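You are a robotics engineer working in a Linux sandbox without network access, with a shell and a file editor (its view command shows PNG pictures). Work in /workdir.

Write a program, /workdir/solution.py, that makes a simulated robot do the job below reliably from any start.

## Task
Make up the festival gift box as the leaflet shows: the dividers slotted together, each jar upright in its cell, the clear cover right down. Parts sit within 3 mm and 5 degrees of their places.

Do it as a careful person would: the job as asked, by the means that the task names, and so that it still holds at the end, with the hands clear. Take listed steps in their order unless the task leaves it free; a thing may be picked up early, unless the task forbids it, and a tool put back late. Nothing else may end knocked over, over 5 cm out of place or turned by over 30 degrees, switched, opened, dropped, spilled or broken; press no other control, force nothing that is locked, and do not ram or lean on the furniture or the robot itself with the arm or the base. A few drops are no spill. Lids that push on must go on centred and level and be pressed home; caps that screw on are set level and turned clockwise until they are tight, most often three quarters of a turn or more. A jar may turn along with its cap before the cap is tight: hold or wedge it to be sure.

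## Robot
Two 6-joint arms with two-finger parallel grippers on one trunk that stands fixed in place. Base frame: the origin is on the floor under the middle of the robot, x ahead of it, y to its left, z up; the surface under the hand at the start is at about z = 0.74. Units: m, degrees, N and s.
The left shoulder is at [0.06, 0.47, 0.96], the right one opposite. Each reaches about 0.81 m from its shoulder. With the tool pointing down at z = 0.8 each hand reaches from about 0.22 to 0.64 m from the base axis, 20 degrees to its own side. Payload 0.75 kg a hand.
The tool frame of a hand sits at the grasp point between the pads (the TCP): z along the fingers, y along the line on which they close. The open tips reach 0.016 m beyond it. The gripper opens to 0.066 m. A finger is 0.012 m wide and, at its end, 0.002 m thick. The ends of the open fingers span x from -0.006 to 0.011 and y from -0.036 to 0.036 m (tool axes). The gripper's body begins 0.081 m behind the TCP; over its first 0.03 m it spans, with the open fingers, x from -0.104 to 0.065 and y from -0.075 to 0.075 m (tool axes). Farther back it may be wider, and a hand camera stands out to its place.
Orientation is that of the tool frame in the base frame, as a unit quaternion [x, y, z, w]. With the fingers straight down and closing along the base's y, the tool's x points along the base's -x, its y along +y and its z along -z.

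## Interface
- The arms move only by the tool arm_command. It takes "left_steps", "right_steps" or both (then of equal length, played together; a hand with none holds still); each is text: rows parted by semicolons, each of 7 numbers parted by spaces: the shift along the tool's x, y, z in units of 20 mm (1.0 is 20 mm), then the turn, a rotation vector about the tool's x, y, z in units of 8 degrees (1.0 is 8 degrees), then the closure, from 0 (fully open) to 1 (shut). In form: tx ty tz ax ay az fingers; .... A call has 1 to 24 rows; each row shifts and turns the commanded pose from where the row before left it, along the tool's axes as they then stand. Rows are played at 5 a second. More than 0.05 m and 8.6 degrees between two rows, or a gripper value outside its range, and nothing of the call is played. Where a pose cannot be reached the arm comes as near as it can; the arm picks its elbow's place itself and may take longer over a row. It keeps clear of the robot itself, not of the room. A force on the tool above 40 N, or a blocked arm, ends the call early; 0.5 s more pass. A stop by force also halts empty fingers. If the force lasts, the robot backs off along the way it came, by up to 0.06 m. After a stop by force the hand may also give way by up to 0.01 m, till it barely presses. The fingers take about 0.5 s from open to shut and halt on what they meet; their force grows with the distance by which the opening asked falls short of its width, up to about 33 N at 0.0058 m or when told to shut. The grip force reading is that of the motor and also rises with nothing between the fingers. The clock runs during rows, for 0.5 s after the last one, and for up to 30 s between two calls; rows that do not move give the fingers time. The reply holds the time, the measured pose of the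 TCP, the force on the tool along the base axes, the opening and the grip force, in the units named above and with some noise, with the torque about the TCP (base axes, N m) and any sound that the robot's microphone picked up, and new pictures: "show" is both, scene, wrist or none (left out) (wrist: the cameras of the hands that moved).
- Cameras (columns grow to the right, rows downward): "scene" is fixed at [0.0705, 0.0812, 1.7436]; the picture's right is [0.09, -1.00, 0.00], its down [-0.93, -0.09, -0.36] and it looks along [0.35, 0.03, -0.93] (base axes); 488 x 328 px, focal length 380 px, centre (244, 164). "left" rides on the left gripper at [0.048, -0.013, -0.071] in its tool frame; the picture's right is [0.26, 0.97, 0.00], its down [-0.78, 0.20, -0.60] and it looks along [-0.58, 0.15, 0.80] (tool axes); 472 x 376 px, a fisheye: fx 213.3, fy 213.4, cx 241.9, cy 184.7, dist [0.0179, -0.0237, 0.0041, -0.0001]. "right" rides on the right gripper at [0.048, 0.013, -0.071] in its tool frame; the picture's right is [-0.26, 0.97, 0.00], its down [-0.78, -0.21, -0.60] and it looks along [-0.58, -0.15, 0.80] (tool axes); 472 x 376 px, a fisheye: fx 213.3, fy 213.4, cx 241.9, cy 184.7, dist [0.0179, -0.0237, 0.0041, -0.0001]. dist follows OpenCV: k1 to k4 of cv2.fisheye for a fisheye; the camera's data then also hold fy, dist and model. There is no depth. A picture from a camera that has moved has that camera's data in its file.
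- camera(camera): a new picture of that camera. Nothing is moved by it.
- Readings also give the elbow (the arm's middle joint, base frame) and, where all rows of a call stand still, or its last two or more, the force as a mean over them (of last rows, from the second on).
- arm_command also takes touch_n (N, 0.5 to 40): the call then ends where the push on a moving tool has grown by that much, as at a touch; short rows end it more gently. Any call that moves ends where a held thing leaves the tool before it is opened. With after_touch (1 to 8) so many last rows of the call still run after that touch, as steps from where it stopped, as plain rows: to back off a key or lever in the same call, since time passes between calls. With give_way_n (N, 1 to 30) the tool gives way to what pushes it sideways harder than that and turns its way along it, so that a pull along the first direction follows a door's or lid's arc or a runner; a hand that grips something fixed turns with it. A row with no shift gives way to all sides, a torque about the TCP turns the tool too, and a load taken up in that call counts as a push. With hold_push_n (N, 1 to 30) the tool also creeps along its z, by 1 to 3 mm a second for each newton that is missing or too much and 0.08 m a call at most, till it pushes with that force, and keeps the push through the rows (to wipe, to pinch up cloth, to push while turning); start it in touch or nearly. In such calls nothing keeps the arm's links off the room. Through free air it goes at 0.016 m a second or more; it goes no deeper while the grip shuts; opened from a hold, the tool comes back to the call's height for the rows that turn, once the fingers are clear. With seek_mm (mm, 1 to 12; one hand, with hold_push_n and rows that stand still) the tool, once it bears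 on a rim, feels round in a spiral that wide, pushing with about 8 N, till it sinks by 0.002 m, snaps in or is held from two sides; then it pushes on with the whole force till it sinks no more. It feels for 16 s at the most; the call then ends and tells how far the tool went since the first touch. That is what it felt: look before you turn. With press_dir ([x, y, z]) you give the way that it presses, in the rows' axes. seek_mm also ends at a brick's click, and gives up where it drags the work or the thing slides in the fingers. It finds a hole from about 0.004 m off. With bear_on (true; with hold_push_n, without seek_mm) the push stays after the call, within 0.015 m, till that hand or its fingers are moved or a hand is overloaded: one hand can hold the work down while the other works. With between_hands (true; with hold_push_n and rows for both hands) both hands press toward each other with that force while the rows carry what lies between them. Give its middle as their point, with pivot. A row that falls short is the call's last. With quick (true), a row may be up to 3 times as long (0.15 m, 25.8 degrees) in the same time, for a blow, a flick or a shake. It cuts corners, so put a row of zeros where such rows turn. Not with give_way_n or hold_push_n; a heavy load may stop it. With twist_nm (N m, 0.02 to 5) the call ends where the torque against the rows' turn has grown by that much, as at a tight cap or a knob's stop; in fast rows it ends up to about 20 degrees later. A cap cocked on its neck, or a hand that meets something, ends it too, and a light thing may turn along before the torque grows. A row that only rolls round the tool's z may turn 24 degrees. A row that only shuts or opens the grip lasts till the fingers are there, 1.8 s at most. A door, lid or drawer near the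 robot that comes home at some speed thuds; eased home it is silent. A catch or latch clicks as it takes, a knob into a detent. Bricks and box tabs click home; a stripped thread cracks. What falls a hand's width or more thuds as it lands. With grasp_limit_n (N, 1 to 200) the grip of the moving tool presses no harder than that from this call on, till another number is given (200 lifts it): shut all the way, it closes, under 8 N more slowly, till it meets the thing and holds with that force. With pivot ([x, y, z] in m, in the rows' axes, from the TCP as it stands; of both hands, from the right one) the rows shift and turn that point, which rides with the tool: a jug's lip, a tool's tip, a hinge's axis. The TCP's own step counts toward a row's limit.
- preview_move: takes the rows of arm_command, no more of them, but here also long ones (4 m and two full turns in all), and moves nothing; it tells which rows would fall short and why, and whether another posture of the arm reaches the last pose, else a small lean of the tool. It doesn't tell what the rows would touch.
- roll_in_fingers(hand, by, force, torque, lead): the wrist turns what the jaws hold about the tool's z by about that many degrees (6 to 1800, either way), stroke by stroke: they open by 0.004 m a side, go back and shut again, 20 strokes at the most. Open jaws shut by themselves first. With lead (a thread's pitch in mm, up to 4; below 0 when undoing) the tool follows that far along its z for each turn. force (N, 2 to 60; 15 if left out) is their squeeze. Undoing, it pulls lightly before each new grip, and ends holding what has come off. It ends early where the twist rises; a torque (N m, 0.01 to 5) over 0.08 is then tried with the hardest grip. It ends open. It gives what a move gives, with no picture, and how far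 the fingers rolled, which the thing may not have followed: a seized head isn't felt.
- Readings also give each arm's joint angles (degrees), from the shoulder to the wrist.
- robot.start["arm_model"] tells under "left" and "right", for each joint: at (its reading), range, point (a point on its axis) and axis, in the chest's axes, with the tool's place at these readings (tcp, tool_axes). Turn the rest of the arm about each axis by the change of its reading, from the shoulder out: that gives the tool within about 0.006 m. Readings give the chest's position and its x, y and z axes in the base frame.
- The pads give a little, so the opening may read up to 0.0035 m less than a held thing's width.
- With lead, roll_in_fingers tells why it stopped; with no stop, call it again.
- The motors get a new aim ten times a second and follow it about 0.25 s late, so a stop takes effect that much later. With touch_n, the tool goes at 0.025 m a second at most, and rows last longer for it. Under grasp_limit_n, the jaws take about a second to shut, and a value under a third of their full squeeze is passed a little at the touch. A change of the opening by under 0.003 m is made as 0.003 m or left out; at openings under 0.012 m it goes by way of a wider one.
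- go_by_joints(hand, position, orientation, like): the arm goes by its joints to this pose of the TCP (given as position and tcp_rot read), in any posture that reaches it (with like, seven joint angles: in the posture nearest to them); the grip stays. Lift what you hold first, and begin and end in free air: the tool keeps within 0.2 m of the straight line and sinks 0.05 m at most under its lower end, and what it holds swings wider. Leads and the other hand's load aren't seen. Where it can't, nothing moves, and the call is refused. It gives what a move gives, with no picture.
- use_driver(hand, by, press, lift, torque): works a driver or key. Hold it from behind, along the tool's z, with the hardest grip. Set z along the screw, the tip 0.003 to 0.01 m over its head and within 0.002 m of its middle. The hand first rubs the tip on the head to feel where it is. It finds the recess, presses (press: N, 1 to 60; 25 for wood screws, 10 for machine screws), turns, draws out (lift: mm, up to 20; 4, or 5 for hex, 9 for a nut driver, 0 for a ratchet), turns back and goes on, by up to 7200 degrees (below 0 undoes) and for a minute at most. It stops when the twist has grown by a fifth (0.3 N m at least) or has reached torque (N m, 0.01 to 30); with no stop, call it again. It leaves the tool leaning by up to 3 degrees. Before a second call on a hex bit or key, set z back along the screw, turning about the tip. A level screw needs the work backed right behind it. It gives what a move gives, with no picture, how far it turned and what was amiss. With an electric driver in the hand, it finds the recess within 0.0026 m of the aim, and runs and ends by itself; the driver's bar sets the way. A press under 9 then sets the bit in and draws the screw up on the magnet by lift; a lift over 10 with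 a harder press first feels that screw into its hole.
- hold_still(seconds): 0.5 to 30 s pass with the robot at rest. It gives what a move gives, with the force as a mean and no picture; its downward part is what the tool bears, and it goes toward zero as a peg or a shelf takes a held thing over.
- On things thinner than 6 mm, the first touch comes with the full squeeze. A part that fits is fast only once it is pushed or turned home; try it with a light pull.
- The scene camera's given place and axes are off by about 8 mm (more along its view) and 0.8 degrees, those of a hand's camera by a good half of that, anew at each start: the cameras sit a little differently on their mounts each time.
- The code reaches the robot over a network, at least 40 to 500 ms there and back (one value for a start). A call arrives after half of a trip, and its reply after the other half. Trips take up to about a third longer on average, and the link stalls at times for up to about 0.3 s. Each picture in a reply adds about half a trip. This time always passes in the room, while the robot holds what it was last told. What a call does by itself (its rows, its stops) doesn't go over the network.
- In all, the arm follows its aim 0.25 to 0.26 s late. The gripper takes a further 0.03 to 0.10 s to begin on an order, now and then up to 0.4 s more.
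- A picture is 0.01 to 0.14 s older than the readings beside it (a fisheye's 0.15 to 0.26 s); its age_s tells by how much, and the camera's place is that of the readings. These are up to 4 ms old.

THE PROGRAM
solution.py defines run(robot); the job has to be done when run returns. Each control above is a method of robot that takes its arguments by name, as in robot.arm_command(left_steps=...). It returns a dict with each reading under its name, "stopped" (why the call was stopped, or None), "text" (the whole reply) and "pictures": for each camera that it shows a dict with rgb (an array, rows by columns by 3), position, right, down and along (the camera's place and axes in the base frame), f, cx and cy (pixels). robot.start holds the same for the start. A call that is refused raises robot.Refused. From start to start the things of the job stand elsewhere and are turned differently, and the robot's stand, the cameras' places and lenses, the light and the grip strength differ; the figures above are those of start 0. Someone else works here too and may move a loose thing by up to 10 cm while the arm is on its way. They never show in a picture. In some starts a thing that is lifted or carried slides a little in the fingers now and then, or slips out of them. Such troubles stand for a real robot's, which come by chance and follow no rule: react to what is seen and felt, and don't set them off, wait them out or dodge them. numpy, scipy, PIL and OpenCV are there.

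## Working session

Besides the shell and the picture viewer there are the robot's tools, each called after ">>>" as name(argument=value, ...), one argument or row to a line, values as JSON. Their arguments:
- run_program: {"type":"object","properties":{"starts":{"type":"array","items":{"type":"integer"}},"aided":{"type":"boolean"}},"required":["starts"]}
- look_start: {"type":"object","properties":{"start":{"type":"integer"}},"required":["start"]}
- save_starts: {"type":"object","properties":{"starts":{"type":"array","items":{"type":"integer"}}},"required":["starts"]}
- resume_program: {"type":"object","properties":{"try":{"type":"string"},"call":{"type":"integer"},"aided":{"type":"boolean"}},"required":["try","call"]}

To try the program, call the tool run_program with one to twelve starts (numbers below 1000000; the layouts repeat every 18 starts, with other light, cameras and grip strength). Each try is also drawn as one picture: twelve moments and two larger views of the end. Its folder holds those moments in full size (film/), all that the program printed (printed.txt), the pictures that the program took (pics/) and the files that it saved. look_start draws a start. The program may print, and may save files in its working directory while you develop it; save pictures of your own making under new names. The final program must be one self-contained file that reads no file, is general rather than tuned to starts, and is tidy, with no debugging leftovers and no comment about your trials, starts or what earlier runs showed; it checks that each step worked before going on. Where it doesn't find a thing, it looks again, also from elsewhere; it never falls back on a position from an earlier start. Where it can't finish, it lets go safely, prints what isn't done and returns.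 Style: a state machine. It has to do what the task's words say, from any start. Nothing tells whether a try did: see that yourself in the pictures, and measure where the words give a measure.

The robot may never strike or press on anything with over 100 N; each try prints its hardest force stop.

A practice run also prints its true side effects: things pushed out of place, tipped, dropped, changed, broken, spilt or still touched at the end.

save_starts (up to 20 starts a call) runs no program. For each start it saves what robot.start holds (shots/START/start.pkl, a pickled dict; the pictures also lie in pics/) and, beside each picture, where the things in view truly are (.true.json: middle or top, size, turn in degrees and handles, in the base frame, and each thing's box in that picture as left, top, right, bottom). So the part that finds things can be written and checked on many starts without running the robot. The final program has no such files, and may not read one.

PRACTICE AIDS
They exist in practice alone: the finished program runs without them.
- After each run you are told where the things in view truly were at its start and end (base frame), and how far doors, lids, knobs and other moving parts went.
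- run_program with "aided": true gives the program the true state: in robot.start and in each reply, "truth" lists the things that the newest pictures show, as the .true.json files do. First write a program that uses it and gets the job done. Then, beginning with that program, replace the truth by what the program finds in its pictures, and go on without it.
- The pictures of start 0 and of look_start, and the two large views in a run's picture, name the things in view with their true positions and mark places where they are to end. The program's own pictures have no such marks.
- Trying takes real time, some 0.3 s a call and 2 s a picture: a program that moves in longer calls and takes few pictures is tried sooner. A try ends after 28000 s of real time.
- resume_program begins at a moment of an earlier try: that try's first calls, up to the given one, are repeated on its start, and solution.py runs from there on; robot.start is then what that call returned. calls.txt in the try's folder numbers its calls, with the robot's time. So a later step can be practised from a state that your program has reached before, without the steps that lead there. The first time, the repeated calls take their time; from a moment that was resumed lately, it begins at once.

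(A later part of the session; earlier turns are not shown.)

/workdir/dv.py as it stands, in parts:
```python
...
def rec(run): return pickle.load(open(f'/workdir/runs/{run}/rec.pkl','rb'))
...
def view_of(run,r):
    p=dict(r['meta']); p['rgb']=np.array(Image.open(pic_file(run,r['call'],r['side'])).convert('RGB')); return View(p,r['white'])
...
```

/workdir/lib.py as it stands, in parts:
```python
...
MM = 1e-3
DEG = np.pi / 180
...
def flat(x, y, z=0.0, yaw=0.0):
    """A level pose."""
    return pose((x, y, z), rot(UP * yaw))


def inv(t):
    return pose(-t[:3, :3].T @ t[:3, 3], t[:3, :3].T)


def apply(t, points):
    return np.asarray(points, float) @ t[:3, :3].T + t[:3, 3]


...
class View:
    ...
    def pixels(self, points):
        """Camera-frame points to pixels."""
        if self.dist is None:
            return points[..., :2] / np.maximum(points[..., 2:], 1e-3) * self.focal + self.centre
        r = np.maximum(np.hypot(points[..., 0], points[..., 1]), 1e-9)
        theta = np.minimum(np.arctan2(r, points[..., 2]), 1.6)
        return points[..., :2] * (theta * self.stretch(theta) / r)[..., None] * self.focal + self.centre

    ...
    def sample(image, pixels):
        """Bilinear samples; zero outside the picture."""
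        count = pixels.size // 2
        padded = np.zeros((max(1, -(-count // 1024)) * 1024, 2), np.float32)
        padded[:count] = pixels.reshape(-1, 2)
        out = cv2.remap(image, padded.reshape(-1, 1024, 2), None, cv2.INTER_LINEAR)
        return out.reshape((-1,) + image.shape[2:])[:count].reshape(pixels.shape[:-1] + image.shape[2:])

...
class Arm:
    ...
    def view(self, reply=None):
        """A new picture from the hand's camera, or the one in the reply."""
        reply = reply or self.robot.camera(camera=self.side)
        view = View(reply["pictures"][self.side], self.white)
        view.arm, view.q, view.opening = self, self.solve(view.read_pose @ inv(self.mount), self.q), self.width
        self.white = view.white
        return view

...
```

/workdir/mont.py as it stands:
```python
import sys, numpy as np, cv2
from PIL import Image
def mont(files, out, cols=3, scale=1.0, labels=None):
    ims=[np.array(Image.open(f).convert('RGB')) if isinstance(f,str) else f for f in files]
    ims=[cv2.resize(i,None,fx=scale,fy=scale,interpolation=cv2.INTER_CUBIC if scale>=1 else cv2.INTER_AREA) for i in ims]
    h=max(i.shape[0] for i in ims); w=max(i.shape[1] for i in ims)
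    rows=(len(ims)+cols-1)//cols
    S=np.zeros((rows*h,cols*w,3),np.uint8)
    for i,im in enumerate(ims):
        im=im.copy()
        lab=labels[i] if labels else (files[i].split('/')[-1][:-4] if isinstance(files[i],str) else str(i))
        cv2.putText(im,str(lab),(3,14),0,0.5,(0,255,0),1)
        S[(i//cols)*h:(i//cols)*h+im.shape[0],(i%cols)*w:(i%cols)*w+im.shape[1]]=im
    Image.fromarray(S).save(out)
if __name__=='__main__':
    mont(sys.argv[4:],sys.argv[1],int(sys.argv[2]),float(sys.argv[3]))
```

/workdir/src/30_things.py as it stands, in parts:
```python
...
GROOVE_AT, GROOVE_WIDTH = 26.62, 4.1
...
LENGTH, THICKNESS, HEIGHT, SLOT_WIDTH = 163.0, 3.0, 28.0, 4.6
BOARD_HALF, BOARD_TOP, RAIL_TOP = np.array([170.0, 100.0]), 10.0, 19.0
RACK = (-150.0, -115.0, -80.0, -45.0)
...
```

View /workdir/v/a.png

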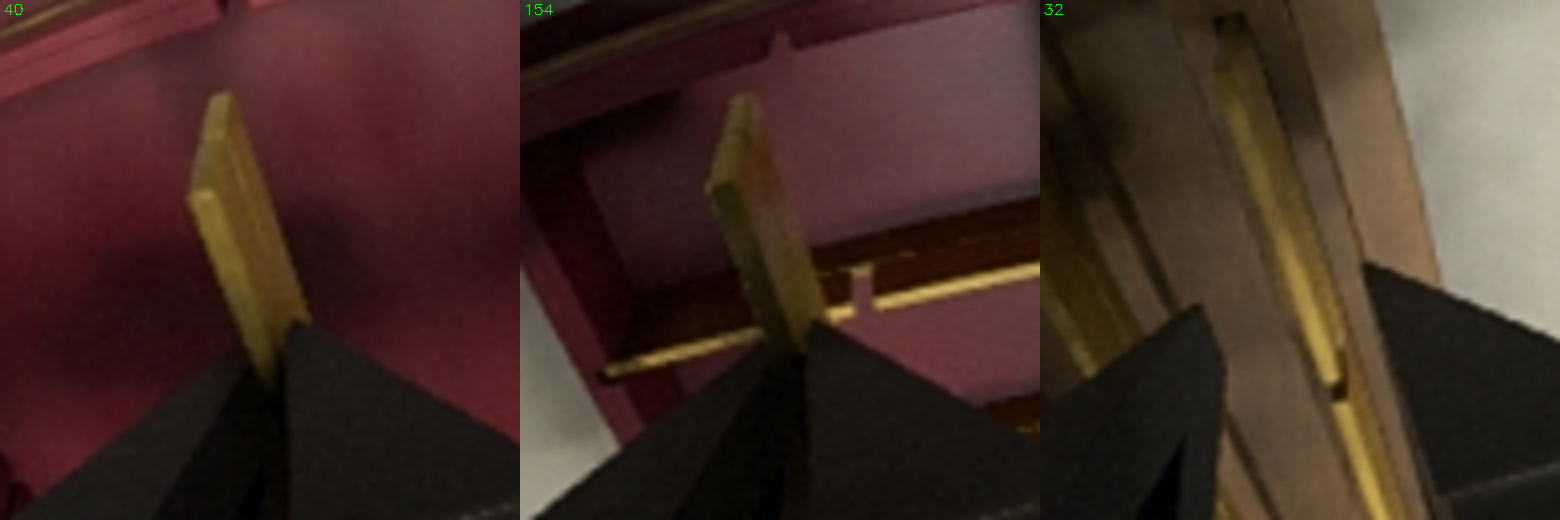

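```bash
cd /workdir && cat > t4.py <<'E'
from dv import *
def slot_dips(view,t):
    xs=np.arange(-10,10.1,0.5); out=[]
    for s in (-1,1):
        pts=np.c_[s*GROOVE_AT+xs,0*xs,0*xs+HEIGHT]*MM
        best=None
        rows=np.array([view.sample(view.soft,view.pixels(apply(t,pts+[0,y*MM,0])))[:,:2].sum(1) for y in np.arange(-2,2.1,0.5)])
        seen=view.sample(view.open,view.pixels(apply(t,pts))).min()
        row=rows[np.abs(np.arange(9)-4)<9][rows[:,np.abs(xs)>5].mean(1).argmax()]
        trend=np.polyval(np.polyfit(xs[np.abs(xs)>5],row[np.abs(xs)>5],1),xs)
        out.append((round(float(np.abs(row/trend-1)[np.abs(xs)<4.5].max()),2),round(float(seen),1)))
    return out
for run in ('011_start4','011_start0'):
    R=[r for r in rec(run) if r['model']=='Solid:wood' and r['call']>25]
    for r in R:
        v=view_of(run,r); board=r['pose']
        d=[np.linalg.norm((inv(board@flat(RACK[k]*MM,0,0))@inv(r['lens']))[:2,3]-[0,-0.053]) for k in range(4)]; k=int(np.argmin(d))
        print(run,r['call'],k,round(r['camera'][2,3],3),[slot_dips(v,board@flat(RACK[j]*MM,0,BOARD_TOP*MM,90*DEG)) for j in range(k,min(4,k+2))])
E
python3 t4.py
```

```text
011_start4 30 0 0.931 [[(0.69, 1.0), (0.65, 1.0)], [(0.62, 1.0), (0.56, 1.0)]]
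011_start4 32 0 0.875 [[(0.77, 1.0), (0.58, 1.0)], [(0.15, 0.0), (0.56, 1.0)]]
011_start4 35 0 0.85 [[(0.81, 1.0), (0.56, 1.0)], [(0.69, 0.0), (0.59, 1.0)]]
011_start4 73 1 0.932 [[(0.73, 1.0), (0.64, 1.0)], [(0.02, 1.0), (0.07, 1.0)]]
011_start4 76 1 0.877 [[(0.69, 1.0), (0.66, 1.0)], [(0.2, 0.0), (0.08, 1.0)]]
011_start4 78 1 0.852 [[(0.84, 1.0), (0.59, 1.0)], [(0.72, 0.0), (0.06, 1.0)]]
011_start4 111 2 0.93 [[(0.05, 1.0), (0.04, 1.0)], [(0.06, 1.0), (0.13, 1.0)]]
011_start4 113 2 0.879 [[(0.03, 1.0), (0.01, 1.0)], [(0.12, 0.0), (0.05, 1.0)]]
011_start4 115 2 0.851 [[(0.02, 1.0), (0.02, 1.0)], [(0.71, 0.0), (0.08, 1.0)]]
011_start4 142 3 0.93 [[(0.05, 1.0), (0.04, 1.0)]]
011_start4 145 3 0.877 [[(0.05, 1.0), (0.02, 1.0)]]
011_start4 150 3 0.852 [[(0.06, 1.0), (0.01, 1.0)]]
011_start0 30 0 0.914 [[(0.7, 1.0), (0.53, 1.0)], [(0.61, 1.0), (0.51, 1.0)]]
011_start0 32 0 0.86 [[(0.72, 1.0), (0.6, 1.0)], [(0.11, 0.0), (0.38, 0.9)]]
011_start0 34 0 0.836 [[(0.7, 1.0), (0.45, 1.0)], [(0.54, 0.0), (0.56, 1.0)]]
011_start0 70 1 0.914 [[(0.66, 1.0), (0.58, 1.0)], [(0.23, 0.6), (0.32, 1.0)]]
011_start0 73 1 0.861 [[(0.77, 1.0), (0.61, 1.0)], [(0.16, 0.0), (0.1, 0.9)]]
011_start0 76 1 0.836 [[(0.75, 1.0), (0.58, 1.0)], [(0.57, 0.0), (0.22, 0.8)]]
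011_start0 112 2 0.914 [[(0.05, 1.0), (0.02, 1.0)], [(0.07, 1.0), (0.59, 0.0)]]
011_start0 114 2 0.862 [[(0.02, 1.0), (0.01, 1.0)], [(0.11, 0.0), (0.61, 0.0)]]
011_start0 116 2 0.836 [[(0.02, 1.0), (0.02, 1.0)], [(0.55, 0.0), (0.3, 0.0)]]
011_start0 151 3 0.916 [[(0.04, 1.0), (0.03, 1.0)]]
011_start0 154 3 0.862 [[(0.08, 1.0), (0.02, 1.0)]]
011_start0 159 3 0.836 [[(0.03, 1.0), (0.03, 1.0)]]
```

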